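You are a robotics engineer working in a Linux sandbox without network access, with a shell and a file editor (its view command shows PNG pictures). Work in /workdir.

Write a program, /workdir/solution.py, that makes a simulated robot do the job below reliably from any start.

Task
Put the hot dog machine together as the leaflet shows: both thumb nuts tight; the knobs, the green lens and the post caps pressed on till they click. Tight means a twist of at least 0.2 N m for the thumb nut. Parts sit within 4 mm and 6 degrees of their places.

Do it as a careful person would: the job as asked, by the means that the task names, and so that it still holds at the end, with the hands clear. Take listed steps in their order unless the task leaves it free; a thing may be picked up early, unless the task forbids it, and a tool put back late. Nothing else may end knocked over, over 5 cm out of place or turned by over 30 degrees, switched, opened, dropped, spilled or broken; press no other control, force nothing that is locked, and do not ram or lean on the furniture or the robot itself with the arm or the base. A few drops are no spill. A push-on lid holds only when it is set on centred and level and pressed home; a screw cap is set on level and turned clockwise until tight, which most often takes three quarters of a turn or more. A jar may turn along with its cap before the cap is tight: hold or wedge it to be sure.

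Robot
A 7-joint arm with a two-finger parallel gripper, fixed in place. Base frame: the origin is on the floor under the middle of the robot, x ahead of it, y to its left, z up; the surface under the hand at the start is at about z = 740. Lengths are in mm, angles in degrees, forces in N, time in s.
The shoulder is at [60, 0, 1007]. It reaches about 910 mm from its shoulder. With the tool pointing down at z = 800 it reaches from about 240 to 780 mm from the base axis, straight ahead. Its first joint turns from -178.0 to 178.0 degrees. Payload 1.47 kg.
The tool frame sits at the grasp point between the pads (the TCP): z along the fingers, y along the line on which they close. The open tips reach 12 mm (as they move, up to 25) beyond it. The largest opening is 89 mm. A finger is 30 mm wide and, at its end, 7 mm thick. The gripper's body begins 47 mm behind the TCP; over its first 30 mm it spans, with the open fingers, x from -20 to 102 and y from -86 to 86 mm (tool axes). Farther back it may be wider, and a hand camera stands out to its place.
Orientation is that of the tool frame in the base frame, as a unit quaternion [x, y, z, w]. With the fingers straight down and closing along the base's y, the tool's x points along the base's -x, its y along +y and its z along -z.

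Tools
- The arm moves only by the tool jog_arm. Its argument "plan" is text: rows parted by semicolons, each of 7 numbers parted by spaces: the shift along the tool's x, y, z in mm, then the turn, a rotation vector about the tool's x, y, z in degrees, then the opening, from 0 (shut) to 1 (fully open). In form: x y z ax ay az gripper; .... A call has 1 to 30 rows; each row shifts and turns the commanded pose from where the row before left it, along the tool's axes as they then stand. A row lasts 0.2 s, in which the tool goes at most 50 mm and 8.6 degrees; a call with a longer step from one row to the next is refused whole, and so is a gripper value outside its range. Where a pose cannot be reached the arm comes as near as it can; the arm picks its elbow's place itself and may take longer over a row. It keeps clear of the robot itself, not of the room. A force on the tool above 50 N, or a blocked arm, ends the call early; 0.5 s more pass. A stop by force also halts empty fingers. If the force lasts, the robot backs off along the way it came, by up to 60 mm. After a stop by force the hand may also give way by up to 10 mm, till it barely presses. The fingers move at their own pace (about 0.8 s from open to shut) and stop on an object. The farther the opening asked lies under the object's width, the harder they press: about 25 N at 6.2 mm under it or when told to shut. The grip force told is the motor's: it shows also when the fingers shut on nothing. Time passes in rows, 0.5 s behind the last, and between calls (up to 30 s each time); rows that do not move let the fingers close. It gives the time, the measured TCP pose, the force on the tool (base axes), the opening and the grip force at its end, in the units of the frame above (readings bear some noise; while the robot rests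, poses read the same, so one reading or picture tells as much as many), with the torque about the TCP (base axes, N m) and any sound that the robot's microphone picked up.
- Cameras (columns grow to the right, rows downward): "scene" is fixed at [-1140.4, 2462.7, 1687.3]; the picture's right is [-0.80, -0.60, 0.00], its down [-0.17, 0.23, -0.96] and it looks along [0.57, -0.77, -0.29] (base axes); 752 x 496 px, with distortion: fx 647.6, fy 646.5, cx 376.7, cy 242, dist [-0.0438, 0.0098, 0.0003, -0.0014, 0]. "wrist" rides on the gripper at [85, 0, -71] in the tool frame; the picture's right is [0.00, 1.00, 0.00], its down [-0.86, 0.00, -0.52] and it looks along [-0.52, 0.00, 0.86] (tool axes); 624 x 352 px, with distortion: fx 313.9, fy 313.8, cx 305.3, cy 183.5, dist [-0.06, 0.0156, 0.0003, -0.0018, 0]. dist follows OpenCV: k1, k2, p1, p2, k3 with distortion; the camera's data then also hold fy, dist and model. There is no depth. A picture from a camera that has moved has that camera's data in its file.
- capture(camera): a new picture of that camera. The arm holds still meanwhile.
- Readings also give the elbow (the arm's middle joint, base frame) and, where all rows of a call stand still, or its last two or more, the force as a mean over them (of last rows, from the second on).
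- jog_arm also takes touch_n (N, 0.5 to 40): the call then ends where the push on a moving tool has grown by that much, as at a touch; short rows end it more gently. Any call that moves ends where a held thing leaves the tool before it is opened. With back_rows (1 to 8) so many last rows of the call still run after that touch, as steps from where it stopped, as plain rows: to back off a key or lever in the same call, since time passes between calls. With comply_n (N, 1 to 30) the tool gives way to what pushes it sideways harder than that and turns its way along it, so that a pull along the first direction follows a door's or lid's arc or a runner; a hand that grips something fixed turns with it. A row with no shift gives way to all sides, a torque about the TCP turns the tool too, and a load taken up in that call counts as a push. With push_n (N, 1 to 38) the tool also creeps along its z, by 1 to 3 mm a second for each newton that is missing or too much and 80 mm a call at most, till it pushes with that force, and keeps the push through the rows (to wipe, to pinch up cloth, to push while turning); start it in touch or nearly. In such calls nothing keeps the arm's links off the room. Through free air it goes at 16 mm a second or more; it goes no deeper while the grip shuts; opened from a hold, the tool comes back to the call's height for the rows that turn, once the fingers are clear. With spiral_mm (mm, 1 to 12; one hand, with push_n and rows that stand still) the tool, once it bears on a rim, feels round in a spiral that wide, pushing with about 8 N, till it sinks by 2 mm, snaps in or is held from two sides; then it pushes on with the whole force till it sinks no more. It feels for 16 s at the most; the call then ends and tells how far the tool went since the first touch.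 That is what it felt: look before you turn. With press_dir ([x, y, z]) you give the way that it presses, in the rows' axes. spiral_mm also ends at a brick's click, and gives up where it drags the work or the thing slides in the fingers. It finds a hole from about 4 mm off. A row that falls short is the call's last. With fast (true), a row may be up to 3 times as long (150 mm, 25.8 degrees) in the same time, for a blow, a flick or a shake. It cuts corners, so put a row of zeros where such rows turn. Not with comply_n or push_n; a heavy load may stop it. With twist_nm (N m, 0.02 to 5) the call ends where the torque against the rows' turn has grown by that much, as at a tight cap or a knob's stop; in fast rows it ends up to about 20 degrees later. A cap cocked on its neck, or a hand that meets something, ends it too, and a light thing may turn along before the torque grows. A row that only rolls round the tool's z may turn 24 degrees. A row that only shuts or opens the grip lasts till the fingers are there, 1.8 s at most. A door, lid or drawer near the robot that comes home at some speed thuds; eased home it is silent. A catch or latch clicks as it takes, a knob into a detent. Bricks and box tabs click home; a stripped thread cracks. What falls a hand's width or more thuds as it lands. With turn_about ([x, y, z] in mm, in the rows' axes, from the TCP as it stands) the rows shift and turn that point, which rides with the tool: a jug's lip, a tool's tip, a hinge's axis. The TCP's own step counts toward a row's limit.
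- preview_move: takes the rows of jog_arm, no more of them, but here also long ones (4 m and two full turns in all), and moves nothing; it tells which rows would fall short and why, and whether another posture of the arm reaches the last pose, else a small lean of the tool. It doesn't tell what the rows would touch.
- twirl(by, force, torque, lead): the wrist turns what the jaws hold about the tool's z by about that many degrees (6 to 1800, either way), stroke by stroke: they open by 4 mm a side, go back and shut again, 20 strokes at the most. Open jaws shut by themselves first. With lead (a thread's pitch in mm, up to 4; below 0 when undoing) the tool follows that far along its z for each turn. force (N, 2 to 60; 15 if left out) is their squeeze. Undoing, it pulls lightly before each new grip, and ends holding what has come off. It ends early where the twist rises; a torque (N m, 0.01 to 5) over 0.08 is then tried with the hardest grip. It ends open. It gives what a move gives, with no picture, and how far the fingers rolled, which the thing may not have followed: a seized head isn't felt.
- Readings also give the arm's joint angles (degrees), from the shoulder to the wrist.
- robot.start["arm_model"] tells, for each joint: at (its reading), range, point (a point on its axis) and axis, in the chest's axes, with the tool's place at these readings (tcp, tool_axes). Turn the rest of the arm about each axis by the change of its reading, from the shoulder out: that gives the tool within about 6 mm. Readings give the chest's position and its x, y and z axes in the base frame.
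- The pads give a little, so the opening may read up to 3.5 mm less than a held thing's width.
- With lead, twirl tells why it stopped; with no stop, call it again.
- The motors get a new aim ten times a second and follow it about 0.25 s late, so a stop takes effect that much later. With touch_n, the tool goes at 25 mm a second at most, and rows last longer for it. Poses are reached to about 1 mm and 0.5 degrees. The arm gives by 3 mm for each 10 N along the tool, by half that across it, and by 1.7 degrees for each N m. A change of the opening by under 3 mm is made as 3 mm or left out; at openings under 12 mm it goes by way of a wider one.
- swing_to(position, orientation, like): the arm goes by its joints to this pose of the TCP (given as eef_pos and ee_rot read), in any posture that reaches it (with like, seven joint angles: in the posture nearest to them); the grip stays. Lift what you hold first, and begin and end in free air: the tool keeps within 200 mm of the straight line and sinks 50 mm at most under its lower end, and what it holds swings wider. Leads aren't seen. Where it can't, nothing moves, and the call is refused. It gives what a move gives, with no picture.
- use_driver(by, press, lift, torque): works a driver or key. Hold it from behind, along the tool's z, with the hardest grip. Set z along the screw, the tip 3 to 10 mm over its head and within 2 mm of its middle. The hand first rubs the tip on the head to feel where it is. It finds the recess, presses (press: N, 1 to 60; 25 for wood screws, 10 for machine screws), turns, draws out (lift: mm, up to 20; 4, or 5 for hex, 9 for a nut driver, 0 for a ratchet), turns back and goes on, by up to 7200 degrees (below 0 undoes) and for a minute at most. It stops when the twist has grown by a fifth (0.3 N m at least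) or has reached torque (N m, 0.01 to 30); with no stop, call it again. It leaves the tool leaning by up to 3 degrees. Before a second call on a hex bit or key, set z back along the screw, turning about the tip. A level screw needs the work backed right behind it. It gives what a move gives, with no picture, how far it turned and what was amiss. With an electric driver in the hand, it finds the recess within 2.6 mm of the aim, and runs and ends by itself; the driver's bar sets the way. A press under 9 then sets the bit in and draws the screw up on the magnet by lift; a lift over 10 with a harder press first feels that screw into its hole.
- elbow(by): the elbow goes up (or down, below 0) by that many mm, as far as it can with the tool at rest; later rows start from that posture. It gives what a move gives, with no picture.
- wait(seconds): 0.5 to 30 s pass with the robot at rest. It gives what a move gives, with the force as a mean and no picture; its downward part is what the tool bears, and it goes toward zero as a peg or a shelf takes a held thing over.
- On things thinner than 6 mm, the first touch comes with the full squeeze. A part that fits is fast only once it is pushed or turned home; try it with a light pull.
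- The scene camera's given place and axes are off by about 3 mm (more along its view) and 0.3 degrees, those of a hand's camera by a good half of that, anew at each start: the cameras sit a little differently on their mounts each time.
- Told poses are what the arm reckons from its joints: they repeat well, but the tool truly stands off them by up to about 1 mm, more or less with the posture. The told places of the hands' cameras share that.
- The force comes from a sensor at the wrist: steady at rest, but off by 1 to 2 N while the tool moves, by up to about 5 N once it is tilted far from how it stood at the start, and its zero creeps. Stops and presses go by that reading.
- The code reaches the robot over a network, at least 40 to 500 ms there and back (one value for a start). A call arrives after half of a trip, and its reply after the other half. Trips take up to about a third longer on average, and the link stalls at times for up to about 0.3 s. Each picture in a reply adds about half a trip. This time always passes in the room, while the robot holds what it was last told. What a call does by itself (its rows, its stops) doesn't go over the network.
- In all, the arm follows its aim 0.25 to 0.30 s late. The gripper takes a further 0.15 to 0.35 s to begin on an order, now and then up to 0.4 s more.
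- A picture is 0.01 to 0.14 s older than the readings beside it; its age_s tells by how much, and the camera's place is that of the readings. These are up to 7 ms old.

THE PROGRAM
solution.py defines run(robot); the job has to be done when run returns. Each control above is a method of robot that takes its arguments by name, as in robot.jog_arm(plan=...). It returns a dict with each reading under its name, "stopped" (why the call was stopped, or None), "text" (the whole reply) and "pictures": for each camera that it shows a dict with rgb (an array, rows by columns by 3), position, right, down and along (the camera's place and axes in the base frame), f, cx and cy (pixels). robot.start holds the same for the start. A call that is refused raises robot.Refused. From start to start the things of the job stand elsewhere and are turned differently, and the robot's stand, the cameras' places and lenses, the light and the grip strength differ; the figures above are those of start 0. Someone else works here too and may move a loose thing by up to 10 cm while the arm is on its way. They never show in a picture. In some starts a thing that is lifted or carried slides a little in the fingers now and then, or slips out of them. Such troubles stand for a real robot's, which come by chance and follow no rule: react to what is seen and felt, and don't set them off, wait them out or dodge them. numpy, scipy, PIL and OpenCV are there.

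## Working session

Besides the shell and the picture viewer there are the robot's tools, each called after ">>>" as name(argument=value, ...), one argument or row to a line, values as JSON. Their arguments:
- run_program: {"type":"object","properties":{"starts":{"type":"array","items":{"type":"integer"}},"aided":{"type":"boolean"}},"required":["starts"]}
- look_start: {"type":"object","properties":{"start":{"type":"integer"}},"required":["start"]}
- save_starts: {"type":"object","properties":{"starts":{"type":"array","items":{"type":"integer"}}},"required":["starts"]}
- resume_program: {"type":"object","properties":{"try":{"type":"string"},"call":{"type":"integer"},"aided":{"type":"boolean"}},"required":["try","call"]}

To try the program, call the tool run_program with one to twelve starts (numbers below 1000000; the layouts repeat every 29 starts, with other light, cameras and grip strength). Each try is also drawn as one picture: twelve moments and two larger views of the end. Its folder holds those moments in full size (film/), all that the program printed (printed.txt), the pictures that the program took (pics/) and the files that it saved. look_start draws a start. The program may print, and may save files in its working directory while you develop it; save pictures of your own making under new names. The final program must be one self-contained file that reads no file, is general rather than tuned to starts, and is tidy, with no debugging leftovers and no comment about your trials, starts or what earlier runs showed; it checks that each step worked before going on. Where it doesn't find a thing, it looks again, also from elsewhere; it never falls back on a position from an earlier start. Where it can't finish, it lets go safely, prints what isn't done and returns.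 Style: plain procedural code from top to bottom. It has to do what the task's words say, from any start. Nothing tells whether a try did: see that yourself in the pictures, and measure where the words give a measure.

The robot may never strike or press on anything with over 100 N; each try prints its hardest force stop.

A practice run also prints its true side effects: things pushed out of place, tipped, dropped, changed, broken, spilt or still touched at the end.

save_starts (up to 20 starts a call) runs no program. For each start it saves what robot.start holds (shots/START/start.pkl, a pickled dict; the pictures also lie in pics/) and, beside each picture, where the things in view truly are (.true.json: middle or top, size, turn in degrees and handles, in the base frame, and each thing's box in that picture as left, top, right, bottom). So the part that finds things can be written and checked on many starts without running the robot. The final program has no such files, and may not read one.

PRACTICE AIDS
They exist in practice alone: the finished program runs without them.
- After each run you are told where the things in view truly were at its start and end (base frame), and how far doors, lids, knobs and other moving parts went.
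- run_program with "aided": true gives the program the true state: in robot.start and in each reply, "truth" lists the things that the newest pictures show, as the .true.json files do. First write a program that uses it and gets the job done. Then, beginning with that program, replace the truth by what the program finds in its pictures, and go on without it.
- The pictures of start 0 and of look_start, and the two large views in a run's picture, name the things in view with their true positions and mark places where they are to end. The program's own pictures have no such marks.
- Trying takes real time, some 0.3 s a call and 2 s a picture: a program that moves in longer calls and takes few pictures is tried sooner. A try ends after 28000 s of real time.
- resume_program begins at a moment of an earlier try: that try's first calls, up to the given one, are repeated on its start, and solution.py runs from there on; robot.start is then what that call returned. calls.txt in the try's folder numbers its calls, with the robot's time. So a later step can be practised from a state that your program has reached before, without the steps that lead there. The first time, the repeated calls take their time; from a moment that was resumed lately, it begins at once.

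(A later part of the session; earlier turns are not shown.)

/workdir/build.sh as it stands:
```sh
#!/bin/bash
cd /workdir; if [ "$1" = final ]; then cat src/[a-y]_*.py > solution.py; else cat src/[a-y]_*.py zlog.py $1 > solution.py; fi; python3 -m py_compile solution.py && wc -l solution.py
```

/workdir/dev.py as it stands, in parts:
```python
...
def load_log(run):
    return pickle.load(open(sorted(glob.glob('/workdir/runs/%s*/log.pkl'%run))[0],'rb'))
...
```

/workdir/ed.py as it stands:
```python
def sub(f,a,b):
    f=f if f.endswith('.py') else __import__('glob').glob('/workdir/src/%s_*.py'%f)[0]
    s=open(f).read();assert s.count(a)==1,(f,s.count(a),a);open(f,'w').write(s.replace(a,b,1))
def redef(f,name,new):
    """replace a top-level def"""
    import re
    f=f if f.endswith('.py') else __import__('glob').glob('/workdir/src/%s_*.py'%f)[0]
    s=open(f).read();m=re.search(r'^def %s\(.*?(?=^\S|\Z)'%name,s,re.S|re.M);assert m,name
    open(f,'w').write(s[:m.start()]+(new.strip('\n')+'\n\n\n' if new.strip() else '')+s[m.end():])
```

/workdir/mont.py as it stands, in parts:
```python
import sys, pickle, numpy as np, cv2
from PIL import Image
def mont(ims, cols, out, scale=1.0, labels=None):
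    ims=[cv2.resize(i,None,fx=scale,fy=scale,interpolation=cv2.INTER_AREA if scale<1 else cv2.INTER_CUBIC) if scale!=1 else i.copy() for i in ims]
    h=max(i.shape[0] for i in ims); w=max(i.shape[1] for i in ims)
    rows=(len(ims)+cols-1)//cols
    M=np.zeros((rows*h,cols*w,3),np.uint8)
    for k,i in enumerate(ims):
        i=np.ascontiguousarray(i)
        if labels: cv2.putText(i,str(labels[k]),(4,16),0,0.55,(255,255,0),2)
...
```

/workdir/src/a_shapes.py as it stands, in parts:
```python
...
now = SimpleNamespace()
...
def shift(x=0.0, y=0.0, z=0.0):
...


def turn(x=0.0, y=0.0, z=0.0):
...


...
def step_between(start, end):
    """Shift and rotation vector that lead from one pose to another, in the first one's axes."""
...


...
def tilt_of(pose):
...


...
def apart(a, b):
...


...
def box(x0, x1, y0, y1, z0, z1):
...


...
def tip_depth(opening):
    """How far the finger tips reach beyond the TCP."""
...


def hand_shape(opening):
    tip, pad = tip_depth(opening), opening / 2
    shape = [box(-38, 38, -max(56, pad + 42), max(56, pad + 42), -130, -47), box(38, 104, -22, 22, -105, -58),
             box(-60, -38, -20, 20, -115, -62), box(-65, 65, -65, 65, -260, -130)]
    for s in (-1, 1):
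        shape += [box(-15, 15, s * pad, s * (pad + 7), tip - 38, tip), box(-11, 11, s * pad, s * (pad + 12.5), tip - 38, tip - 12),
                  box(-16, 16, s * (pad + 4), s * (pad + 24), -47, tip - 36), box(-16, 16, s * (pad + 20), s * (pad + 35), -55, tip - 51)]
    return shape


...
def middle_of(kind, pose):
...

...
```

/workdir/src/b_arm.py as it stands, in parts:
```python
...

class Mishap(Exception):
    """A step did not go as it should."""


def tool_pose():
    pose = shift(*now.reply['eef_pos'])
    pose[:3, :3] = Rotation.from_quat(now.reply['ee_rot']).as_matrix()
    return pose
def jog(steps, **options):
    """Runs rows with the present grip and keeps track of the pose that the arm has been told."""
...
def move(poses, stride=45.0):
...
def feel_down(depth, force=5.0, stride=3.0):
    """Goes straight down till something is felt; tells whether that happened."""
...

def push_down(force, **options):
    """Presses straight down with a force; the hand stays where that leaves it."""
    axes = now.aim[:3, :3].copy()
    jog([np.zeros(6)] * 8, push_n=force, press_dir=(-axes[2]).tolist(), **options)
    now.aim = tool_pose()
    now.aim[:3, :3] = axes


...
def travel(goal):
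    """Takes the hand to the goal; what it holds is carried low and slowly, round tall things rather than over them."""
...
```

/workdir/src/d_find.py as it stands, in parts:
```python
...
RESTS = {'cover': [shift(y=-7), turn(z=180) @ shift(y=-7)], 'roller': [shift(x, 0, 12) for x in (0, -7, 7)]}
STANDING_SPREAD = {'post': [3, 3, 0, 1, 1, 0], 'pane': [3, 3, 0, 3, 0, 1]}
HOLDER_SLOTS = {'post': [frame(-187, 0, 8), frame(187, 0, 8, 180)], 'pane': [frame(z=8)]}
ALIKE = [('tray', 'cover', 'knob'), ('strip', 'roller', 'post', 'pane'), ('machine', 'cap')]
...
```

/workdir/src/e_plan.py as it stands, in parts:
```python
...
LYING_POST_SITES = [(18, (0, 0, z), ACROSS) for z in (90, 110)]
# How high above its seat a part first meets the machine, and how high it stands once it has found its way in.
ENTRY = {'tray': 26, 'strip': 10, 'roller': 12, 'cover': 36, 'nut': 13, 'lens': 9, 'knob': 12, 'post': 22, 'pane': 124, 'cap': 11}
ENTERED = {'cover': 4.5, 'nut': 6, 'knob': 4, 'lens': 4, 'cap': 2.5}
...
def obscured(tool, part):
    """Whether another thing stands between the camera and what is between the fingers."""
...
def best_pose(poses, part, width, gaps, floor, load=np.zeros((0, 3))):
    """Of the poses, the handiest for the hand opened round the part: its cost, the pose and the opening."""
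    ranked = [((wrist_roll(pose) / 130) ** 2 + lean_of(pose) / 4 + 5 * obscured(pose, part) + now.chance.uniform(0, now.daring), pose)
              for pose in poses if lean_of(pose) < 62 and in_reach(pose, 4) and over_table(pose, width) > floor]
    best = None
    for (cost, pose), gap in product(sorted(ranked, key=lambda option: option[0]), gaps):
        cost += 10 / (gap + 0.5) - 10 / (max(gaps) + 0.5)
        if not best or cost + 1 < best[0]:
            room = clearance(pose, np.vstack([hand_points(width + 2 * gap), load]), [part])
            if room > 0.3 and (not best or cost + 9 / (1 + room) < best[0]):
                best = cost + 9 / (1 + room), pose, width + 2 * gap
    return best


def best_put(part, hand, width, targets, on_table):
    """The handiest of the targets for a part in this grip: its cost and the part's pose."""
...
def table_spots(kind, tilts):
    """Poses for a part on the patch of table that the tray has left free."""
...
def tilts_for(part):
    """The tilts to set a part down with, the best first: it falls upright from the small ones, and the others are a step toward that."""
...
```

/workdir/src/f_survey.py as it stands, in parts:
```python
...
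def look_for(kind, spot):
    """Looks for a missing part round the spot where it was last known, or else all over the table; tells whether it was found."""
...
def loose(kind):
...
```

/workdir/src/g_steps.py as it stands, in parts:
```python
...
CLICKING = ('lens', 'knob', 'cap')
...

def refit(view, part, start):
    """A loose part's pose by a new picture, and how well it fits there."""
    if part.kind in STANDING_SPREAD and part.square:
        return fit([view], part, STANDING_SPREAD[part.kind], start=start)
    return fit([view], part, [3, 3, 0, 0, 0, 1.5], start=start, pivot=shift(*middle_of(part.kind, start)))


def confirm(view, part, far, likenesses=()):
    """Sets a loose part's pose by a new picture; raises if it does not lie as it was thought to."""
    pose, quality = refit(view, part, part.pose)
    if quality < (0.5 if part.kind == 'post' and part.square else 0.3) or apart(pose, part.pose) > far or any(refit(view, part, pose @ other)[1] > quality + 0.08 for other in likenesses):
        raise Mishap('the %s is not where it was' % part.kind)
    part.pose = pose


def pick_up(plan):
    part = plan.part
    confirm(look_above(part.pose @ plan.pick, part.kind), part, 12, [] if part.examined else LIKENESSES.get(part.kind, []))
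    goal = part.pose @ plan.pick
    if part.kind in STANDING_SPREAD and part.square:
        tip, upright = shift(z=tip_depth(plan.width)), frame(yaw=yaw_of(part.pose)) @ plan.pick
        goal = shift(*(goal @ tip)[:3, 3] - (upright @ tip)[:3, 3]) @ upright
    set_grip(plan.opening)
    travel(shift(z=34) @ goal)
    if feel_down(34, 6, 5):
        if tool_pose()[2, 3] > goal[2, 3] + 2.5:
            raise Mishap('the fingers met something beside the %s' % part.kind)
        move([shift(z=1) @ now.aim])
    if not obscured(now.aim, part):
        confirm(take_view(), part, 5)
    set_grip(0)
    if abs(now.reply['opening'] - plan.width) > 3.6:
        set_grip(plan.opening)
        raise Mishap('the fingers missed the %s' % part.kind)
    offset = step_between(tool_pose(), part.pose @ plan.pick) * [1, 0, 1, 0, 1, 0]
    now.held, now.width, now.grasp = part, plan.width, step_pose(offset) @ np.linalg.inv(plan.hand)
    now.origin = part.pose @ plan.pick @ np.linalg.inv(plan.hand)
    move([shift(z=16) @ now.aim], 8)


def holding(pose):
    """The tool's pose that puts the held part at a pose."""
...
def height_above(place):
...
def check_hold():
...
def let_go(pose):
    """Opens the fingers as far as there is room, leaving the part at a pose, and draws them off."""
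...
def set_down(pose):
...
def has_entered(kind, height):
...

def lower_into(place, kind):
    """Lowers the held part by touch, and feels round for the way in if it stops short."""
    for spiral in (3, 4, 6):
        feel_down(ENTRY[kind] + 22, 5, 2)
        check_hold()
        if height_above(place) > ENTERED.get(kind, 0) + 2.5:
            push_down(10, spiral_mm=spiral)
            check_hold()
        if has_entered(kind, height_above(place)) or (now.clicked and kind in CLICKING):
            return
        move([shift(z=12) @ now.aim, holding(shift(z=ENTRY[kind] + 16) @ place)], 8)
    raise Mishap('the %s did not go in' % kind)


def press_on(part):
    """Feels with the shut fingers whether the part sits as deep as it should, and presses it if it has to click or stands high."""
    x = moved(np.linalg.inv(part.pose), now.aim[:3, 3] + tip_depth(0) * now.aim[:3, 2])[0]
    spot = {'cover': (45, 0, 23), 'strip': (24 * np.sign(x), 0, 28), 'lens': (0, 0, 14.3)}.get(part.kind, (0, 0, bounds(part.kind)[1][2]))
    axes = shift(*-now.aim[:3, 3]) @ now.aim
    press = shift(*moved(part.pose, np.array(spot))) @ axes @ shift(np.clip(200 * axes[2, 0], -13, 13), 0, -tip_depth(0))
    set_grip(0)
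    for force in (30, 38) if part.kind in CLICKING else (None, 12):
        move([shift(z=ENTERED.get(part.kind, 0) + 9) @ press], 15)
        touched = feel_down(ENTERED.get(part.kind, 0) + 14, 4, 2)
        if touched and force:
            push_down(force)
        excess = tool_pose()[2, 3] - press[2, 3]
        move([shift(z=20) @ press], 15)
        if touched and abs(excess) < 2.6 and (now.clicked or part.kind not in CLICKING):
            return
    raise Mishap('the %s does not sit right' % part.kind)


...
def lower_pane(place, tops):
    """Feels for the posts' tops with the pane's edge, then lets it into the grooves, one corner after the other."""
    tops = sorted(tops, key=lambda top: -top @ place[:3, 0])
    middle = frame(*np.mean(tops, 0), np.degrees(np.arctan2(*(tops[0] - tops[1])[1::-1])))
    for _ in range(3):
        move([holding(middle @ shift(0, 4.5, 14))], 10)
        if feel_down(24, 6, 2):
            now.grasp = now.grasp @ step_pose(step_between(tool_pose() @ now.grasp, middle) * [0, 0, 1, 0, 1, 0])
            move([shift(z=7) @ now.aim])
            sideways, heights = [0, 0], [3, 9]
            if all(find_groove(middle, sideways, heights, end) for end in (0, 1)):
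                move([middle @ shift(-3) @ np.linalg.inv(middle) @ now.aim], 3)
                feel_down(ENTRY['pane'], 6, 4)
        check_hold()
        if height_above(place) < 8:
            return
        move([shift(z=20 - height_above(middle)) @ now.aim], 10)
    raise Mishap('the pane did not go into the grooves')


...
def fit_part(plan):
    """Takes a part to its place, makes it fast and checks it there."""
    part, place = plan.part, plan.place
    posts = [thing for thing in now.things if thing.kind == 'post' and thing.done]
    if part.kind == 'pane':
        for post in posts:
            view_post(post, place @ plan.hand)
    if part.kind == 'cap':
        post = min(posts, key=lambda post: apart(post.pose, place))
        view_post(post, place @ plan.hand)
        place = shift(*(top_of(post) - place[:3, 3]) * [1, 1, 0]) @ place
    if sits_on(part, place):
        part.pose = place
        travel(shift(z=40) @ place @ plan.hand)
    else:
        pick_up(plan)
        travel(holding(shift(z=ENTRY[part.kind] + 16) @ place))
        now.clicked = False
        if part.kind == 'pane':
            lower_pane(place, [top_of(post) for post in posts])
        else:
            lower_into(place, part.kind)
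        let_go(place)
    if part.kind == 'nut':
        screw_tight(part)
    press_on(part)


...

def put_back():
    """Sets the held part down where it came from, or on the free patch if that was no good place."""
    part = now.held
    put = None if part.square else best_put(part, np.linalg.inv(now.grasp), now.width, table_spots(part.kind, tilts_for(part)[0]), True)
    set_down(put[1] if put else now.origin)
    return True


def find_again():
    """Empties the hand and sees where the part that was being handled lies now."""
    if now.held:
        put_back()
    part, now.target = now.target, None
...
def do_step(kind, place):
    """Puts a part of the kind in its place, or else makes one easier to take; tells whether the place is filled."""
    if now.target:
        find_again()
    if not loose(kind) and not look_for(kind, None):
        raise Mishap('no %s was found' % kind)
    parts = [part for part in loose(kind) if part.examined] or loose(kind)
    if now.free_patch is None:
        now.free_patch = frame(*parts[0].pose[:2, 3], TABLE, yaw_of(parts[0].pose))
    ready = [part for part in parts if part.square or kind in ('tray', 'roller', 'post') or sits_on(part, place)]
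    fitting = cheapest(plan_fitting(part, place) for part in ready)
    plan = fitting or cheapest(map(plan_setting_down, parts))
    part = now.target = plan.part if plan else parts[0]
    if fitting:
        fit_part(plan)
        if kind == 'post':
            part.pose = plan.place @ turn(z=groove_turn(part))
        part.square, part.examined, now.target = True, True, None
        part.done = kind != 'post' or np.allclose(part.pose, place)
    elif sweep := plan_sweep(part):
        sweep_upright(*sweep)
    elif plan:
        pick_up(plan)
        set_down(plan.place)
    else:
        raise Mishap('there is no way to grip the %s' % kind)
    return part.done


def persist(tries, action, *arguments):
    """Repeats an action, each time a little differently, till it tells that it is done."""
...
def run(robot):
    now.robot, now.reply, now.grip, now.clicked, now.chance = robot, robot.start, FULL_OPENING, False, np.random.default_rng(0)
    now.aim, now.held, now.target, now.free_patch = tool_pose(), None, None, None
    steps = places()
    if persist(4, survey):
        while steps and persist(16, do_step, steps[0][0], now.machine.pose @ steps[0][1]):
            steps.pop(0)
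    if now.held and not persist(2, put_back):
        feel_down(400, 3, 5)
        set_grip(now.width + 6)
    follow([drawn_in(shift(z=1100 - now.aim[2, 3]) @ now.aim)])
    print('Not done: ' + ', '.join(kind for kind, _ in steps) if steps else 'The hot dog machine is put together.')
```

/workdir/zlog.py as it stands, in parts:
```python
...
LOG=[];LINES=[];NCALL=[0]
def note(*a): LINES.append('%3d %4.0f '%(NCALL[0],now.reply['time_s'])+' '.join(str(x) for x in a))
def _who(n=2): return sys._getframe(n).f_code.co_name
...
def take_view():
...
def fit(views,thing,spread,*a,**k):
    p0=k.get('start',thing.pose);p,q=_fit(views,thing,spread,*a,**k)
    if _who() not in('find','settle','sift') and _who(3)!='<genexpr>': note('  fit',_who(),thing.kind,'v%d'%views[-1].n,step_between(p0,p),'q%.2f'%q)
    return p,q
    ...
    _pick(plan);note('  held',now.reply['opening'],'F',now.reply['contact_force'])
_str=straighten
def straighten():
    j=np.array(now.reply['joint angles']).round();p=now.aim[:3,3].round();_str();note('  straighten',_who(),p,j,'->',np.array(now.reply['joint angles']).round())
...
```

```bash
cd /workdir && cp -r src tmp/src_026 && cat > e4.py <<'EOF'
from ed import *
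sub('a', """                  box(-16, 16, s * (pad + 4), s * (pad + 24), -47, tip - 36), box(-16, 16, s * (pad + 20), s * (pad + 35), -55, tip - 51)]""",
"""                  box(-16, 16, s * (pad + 4), s * (pad + 24), -47, tip - 36), box(-16, 16, s * (pad + 20), s * (pad + 35), -55, tip - 51),
                  box(-16, 16, s * (pad + 20), s * (pad + 41), -55, tip - 62)]""")
sub('e', """            if room > 0.3 and (not best or cost + 9 / (1 + room) < best[0]):
                best = cost + 9 / (1 + room), pose, width + 2 * gap""",
"""            cost += (9 + 4 * now.daring) / (1 + max(room, 0))
            if room > 0.3 and (not best or cost < best[0]):
                best = cost, pose, width + 2 * gap""")
sub('e', """# How high above its seat a part first meets the machine, and how high it stands once it has found its way in.
ENTRY = {'tray': 26, 'strip': 10, 'roller': 12, 'cover': 36, 'nut': 13, 'lens': 9, 'knob': 12, 'post': 22, 'pane': 124, 'cap': 11}""",
"""# How high above its seat a part first meets the machine or the holder, and how high it stands once it has found its way in.
ENTRY = {'tray': 26, 'strip': 10, 'roller': 12, 'cover': 36, 'nut': 13, 'lens': 9, 'knob': 12, 'post': 22, 'pane': 124, 'cap': 11, 'holder': 22}""")
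sub('b', '''class Mishap(Exception):
    """A step did not go as it should."""
''', '''class Mishap(Exception):
    """A step did not go as it should."""


class Lost(Exception):
    """A part is nowhere to be seen."""
''')
redef('b', 'push_down', '''
def push_down(force, aside=np.zeros(3), **options):
    """Presses straight down with a force, while shifting aside if asked; the hand stays where that leaves it."""
    axes = now.aim[:3, :3].copy()
    jog([np.r_[aside @ axes, 0, 0, 0]] + [np.zeros(6)] * 7, push_n=force, press_dir=(-axes[2]).tolist(), **options)
    now.aim = tool_pose()
    if not options:
        now.aim[:3, :3] = axes
''')
sub('d', "STANDING_SPREAD = {'post': [3, 3, 0, 1, 1, 0], 'pane': [3, 3, 0, 3, 0, 1]}",
"STANDING_SPREAD = {'post': [3, 3, 0, 1, 1, 0], 'pane': [3, 3, 0, 3, 0, 1]}\nLEANING_SPREAD = {'post': [0.7, 0.7, 0, 1, 1, 0], 'pane': [1, 0.5, 0, 3, 0, 0.5]}")
sub('g', """    if part.kind in STANDING_SPREAD and part.square:
        return fit([view], part, STANDING_SPREAD[part.kind], start=start)""",
"""    if in_holder(part):
        return fit([view], part, LEANING_SPREAD[part.kind], start=start)""")
sub('g', '''def refit(view, part, start):''', '''def in_holder(part):
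    return part.kind in HOLDER_SLOTS and part.square


def refit(view, part, start):''')
sub('g', """    if quality < (0.5 if part.kind == 'post' and part.square else 0.3) or apart(pose, part.pose) > far or any(refit(view, part, pose @ other)[1] > quality + 0.08 for other in likenesses):
""", """    least = 0.42 if part.kind == 'post' and part.square else 0.3
    if quality < least or apart(pose, part.pose) > far or any(refit(view, part, pose @ other)[1] > quality + 0.08 for other in likenesses):
""")
sub('g', """    if part.kind in STANDING_SPREAD and part.square:
        tip, upright""", """    if in_holder(part):
        tip, upright""")
sub('g', "    if not obscured(now.aim, part):\n", "    if part.kind != 'roller' and not obscured(now.aim, part):\n")
redef('g', 'lower_into', '''
def see_held():
    """Sees how the held part sits in the fingers now, as it may have slid down or tipped."""
    view, part = take_view(), now.held
    pads = view.tool @ shift(z=tip_depth(now.width) - 8)
    starts = [shift(z=-slide) @ pads @ turn(y=tip) @ np.linalg.inv(pads) @ view.tool @ now.grasp for slide, tip in product((0, 4, 8), (0, -4, 4))]
    fits = [fit([view], part, [3, 0, 3, 0, 2, 0], start=start, pivot=pads) for start in starts]
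    pose, quality = max(fits, key=lambda option: option[1])
    if quality > 0.5:
        now.grasp = np.linalg.inv(view.tool) @ pose


def lower_into(place, kind):
    """Lowers the held part by touch, and feels round for the way in if it stops short."""
    def short_by(least, most=np.inf):
        check_hold()
        return least < height_above(place) < most

    for spiral, twist in ((3, 0), (4, 5), (6, -5)):
        # A post that has lain on the table may have its square foot turned a little.
        travel(holding(shift(z=ENTRY[kind] + 16) @ place @ turn(z=twist * (kind == 'post' and not now.held.square))))
        feel_down(ENTRY[kind] + 22, 5, 2)
        if short_by(7 if kind == 'strip' else ENTERED.get(kind, 0) + 2.5):
            push_down(10, spiral_mm=spiral)
        # A strip that stops half way is in its slot with one end, and on the rim with the other.
        for along in (1.5, -3, 4.5, -6):
            if kind == 'strip' and short_by(2.5, 9):
                push_down(8, along * place[:3, 0])
        check_hold()
        if has_entered(kind, height_above(place)) or (now.clicked and kind in CLICKING):
            return
        move([shift(z=14) @ now.aim], 8)
        if now.held.kind in ('strip', 'post'):
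            see_held()
    raise Mishap('the %s did not go in' % now.held.kind)
''')
sub('g', """        travel(holding(shift(z=ENTRY[part.kind] + 16) @ place))
        now.clicked = False
""", """        now.clicked = False
""")
sub('g', """    tops = sorted(tops, key=lambda top: -top @ place[:3, 0])
""", """    travel(holding(shift(z=ENTRY['pane'] + 16) @ place))
    tops = sorted(tops, key=lambda top: -top @ place[:3, 0])
""")
sub('g', """            push_down(force)
        excess""", """            push_down(force)
            if part.kind in CLICKING and not now.clicked:
                push_down(force, np.array(now.reply['contact_force']) * [0.15, 0.15, 0])
        excess""")
redef('g', 'put_back', '''
def put_back():
    """Sets the held part down where it came from, or on the free patch if that was no good place."""
    part = now.held
    if in_holder(part):
        lower_into(now.origin, 'holder')
        let_go(now.origin)
    else:
        put = None if part.square else best_put(part, np.linalg.inv(now.grasp), now.width, table_spots(part.kind, tilts_for(part)[0]), True)
        set_down(put[1] if put else now.origin)
    return True
''')
sub('g', """    if not loose(kind) and not look_for(kind, None):
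        raise Mishap('no %s was found' % kind)""", """    if not loose(kind) and not persist(6, look_for, kind, None):
        raise Lost('no %s was found' % kind)""")
sub('g', """    if persist(4, survey):
        while steps and persist(16, do_step, steps[0][0], now.machine.pose @ steps[0][1]):
            steps.pop(0)
""", """    try:
        if persist(4, survey):
            while steps and persist(16, do_step, steps[0][0], now.machine.pose @ steps[0][1]):
                steps.pop(0)
    except Lost as loss:
        print('Trouble:', loss)
""")
EOF
python3 e4.py && sed -n '/^def travel/,/^def twisted/p' src/b_arm.py | head -20; grep -n "clicked" src/*.py
```

```text
def travel(goal):
    """Takes the hand to the goal; what it holds is carried low and slowly, round tall things rather than over them."""
    points, heights = hand_points(round(now.reply['opening'])), height_map()
    if now.held:
        points = np.vstack([points, moved(now.grasp, skin_of(now.held.kind))])
        path = min((lifted(arc(now.aim, goal, bulge), points, heights) for bulge in (0, 70, -70, 140, -140, 210, -210)), key=exposure)
        move(path + [goal], 24)
    else:
        move(lifted(arc(now.aim, goal, 0), points, heights) + [goal])
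    miss = step_between(tool_pose(), goal)
    if np.linalg.norm(miss[:3]) > 1.6 or np.linalg.norm(miss[3:]) > 0.55:
        now.aim = tool_pose()
        move([goal], 10)


def twisted(limit):
src/b_arm.py:23:        now.clicked |= bool(now.reply.get('heard'))
src/g_steps.py:129:        if has_entered(kind, height_above(place)) or (now.clicked and kind in CLICKING):
src/g_steps.py:149:            if part.kind in CLICKING and not now.clicked:
src/g_steps.py:153:        if touched and abs(excess) < 2.6 and (now.clicked or part.kind not in CLICKING):
src/g_steps.py:256:        now.clicked = False
src/g_steps.py:370:    now.robot, now.reply, now.grip, now.clicked, now.chance = robot, robot.start, FULL_OPENING, False, np.random.default_rng(0)
```

```bash
cd /workdir && python3 - <<'EOF'
from ed import *
sub('g', """        now.clicked = False
        if part.kind == 'pane':""", """        if part.kind == 'pane':""")
sub('g', """        feel_down(ENTRY[kind] + 22, 5, 2)
""", """        now.clicked = False
        feel_down(ENTRY[kind] + 22, 5, 2)
""")
EOF
ls runs/026_start104; cat res.py | head -30; sed -n 1,12p runs/026_start104/printed.txt | cut -c1-300
```

```text
calls.txt
film
film.png
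log.pkl
notes.txt
pics
printed.txt
solution.py
"""python3 res.py RUN CALL : builds solution.py that resumes with the state logged at that call"""
import sys,pickle,glob,os,numpy as np
run,call=sys.argv[1],int(sys.argv[2])
L=pickle.load(open(glob.glob('/workdir/runs/%s*/log.pkl'%run)[0],'rb'))
l=[x for x in L if x['call']==call][0]
T=lambda a:None if a is None else np.round(a,6).tolist()
patch=l.get('patch')
if patch is None:
    tr=[p for x in L for k,p,h,d in x['things'] if k=='tray' and not h and not d];patch=tr[-1] if tr else None
open('/workdir/tmp/res_extra.py','w').write('''
def survey():
    NCALL[0]=%d
    now.mount=np.array(%r);now.table_colour=np.array(%r);now.free_patch=np.array(%r);now.grip=%r
    now.things=[SimpleNamespace(**dict(vars(new_thing(k,np.array(p))),done=d)) for k,p,d in %r]
    now.machine=[t for t in now.things if t.kind=='machine'][0];p=now.machine.pose
    now.ahead=bearing(p[:3,3])+(yaw_of(p)-bearing(p[:3,3]))%%180-90
_do=do_step
def do_step(kind,place):
    if any(t.kind==kind and t.done and apart(t.pose,now.machine.pose@place)<12 for t in now.things): return True
    return _do(kind,place)
'''%(call,T(l['mount']),T(l['colour']),T(patch),float(l.get('grip',l['opening'])),[(k,T(p),d) for k,p,h,d in l['things']]))
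os.system('cd /workdir && ./build.sh "tmp/res_extra.py %s"'%' '.join(sys.argv[3:]))
Trouble: the strip did not go in
Trouble: the strip did not go in
Trouble: the roller is not where it was
Trouble: the roller is not where it was
Trouble: the roller is not where it was
The hot dog machine is put together.
done 20 calls 714 pics 104 cpu 150
```

```bash
cd /workdir && export OMP_NUM_THREADS=1 && cat > t49.py <<'EOF'
from dev import *
for run in sorted(glob.glob('runs/02[36]_*')):
    L=load_log(run[5:]);out=[]
    for i,l in enumerate(L):
        for t in l['truth'] or []:
            if t['name']=='hot dog machine':
                k=(tuple(t['centre']),t['yaw'])
                if not out or out[-1][1]!=k: out.append((i,k))
    print(run[5:],out[:5])
EOF
python3 t49.py
```

```text
023_start0 [(0, ((375.0, 118.0, 800.0), -90.0))]
023_start19 [(0, ((387.0, -37.0, 800.0), -92.0))]
023_start23 [(0, ((375.0, 194.0, 800.0), -92.0))]
023_start3 [(0, ((399.0, 1.0, 800.0), -89.0))]
023_start5 [(0, ((345.0, -201.0, 800.0), 44.0))]
023_start8 [(0, ((422.0, 62.0, 800.0), -90.0))]
026_start100 [(0, ((419.0, 102.0, 800.0), -86.0))]
026_start101 [(0, ((345.0, 104.0, 800.0), -95.0))]
026_start102 [(0, ((347.0, -45.0, 800.0), -86.0)), (72, ((347.0, -45.0, 800.0), -85.0))]
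026_start104 [(0, ((416.0, 114.0, 800.0), -88.0))]
026_start91 [(0, ((424.0, 8.0, 800.0), -94.0))]
026_start97 [(0, ((360.0, -98.0, 800.0), -95.0)), (38, ((360.0, -98.0, 800.0), -94.0)), (128, ((359.0, -98.0, 800.0), -95.0))]
026_start98 [(0, ((343.0, 49.0, 800.0), -85.0))]
026_start99 [(0, ((399.0, -63.0, 800.0), -93.0))]
```

```bash
cd /workdir && export OMP_NUM_THREADS=1 && python3 - <<'EOF'
from ed import *
sub('zlog.py', "if _who() not in('find','settle','sift') and _who(3)!='<genexpr>':", "if _who() not in('find','settle','sift','see_held') and _who(3) not in('<genexpr>','see_held'):")
sub('zlog.py', "_str=straighten\n", """_sh=see_held
def see_held():
    g=now.grasp;_sh();p=tool_pose()@now.grasp
    T=[(t['centre'],t['yaw'],t['tilt']) for t in LOG[-1]['truth'] or [] if t['name'].endswith(now.held.kind) and np.linalg.norm(t['centre']-middle_of(now.held.kind,p))<40]
    note('  see_held v%d'%(len(LOG)-1),step_between(g,now.grasp),'mid',middle_of(now.held.kind,p),'tilt %.1f'%tilt_of(p),'truth',T)
_str=straighten
""")
EOF
./build.sh
```

```text
1619 solution.py
```

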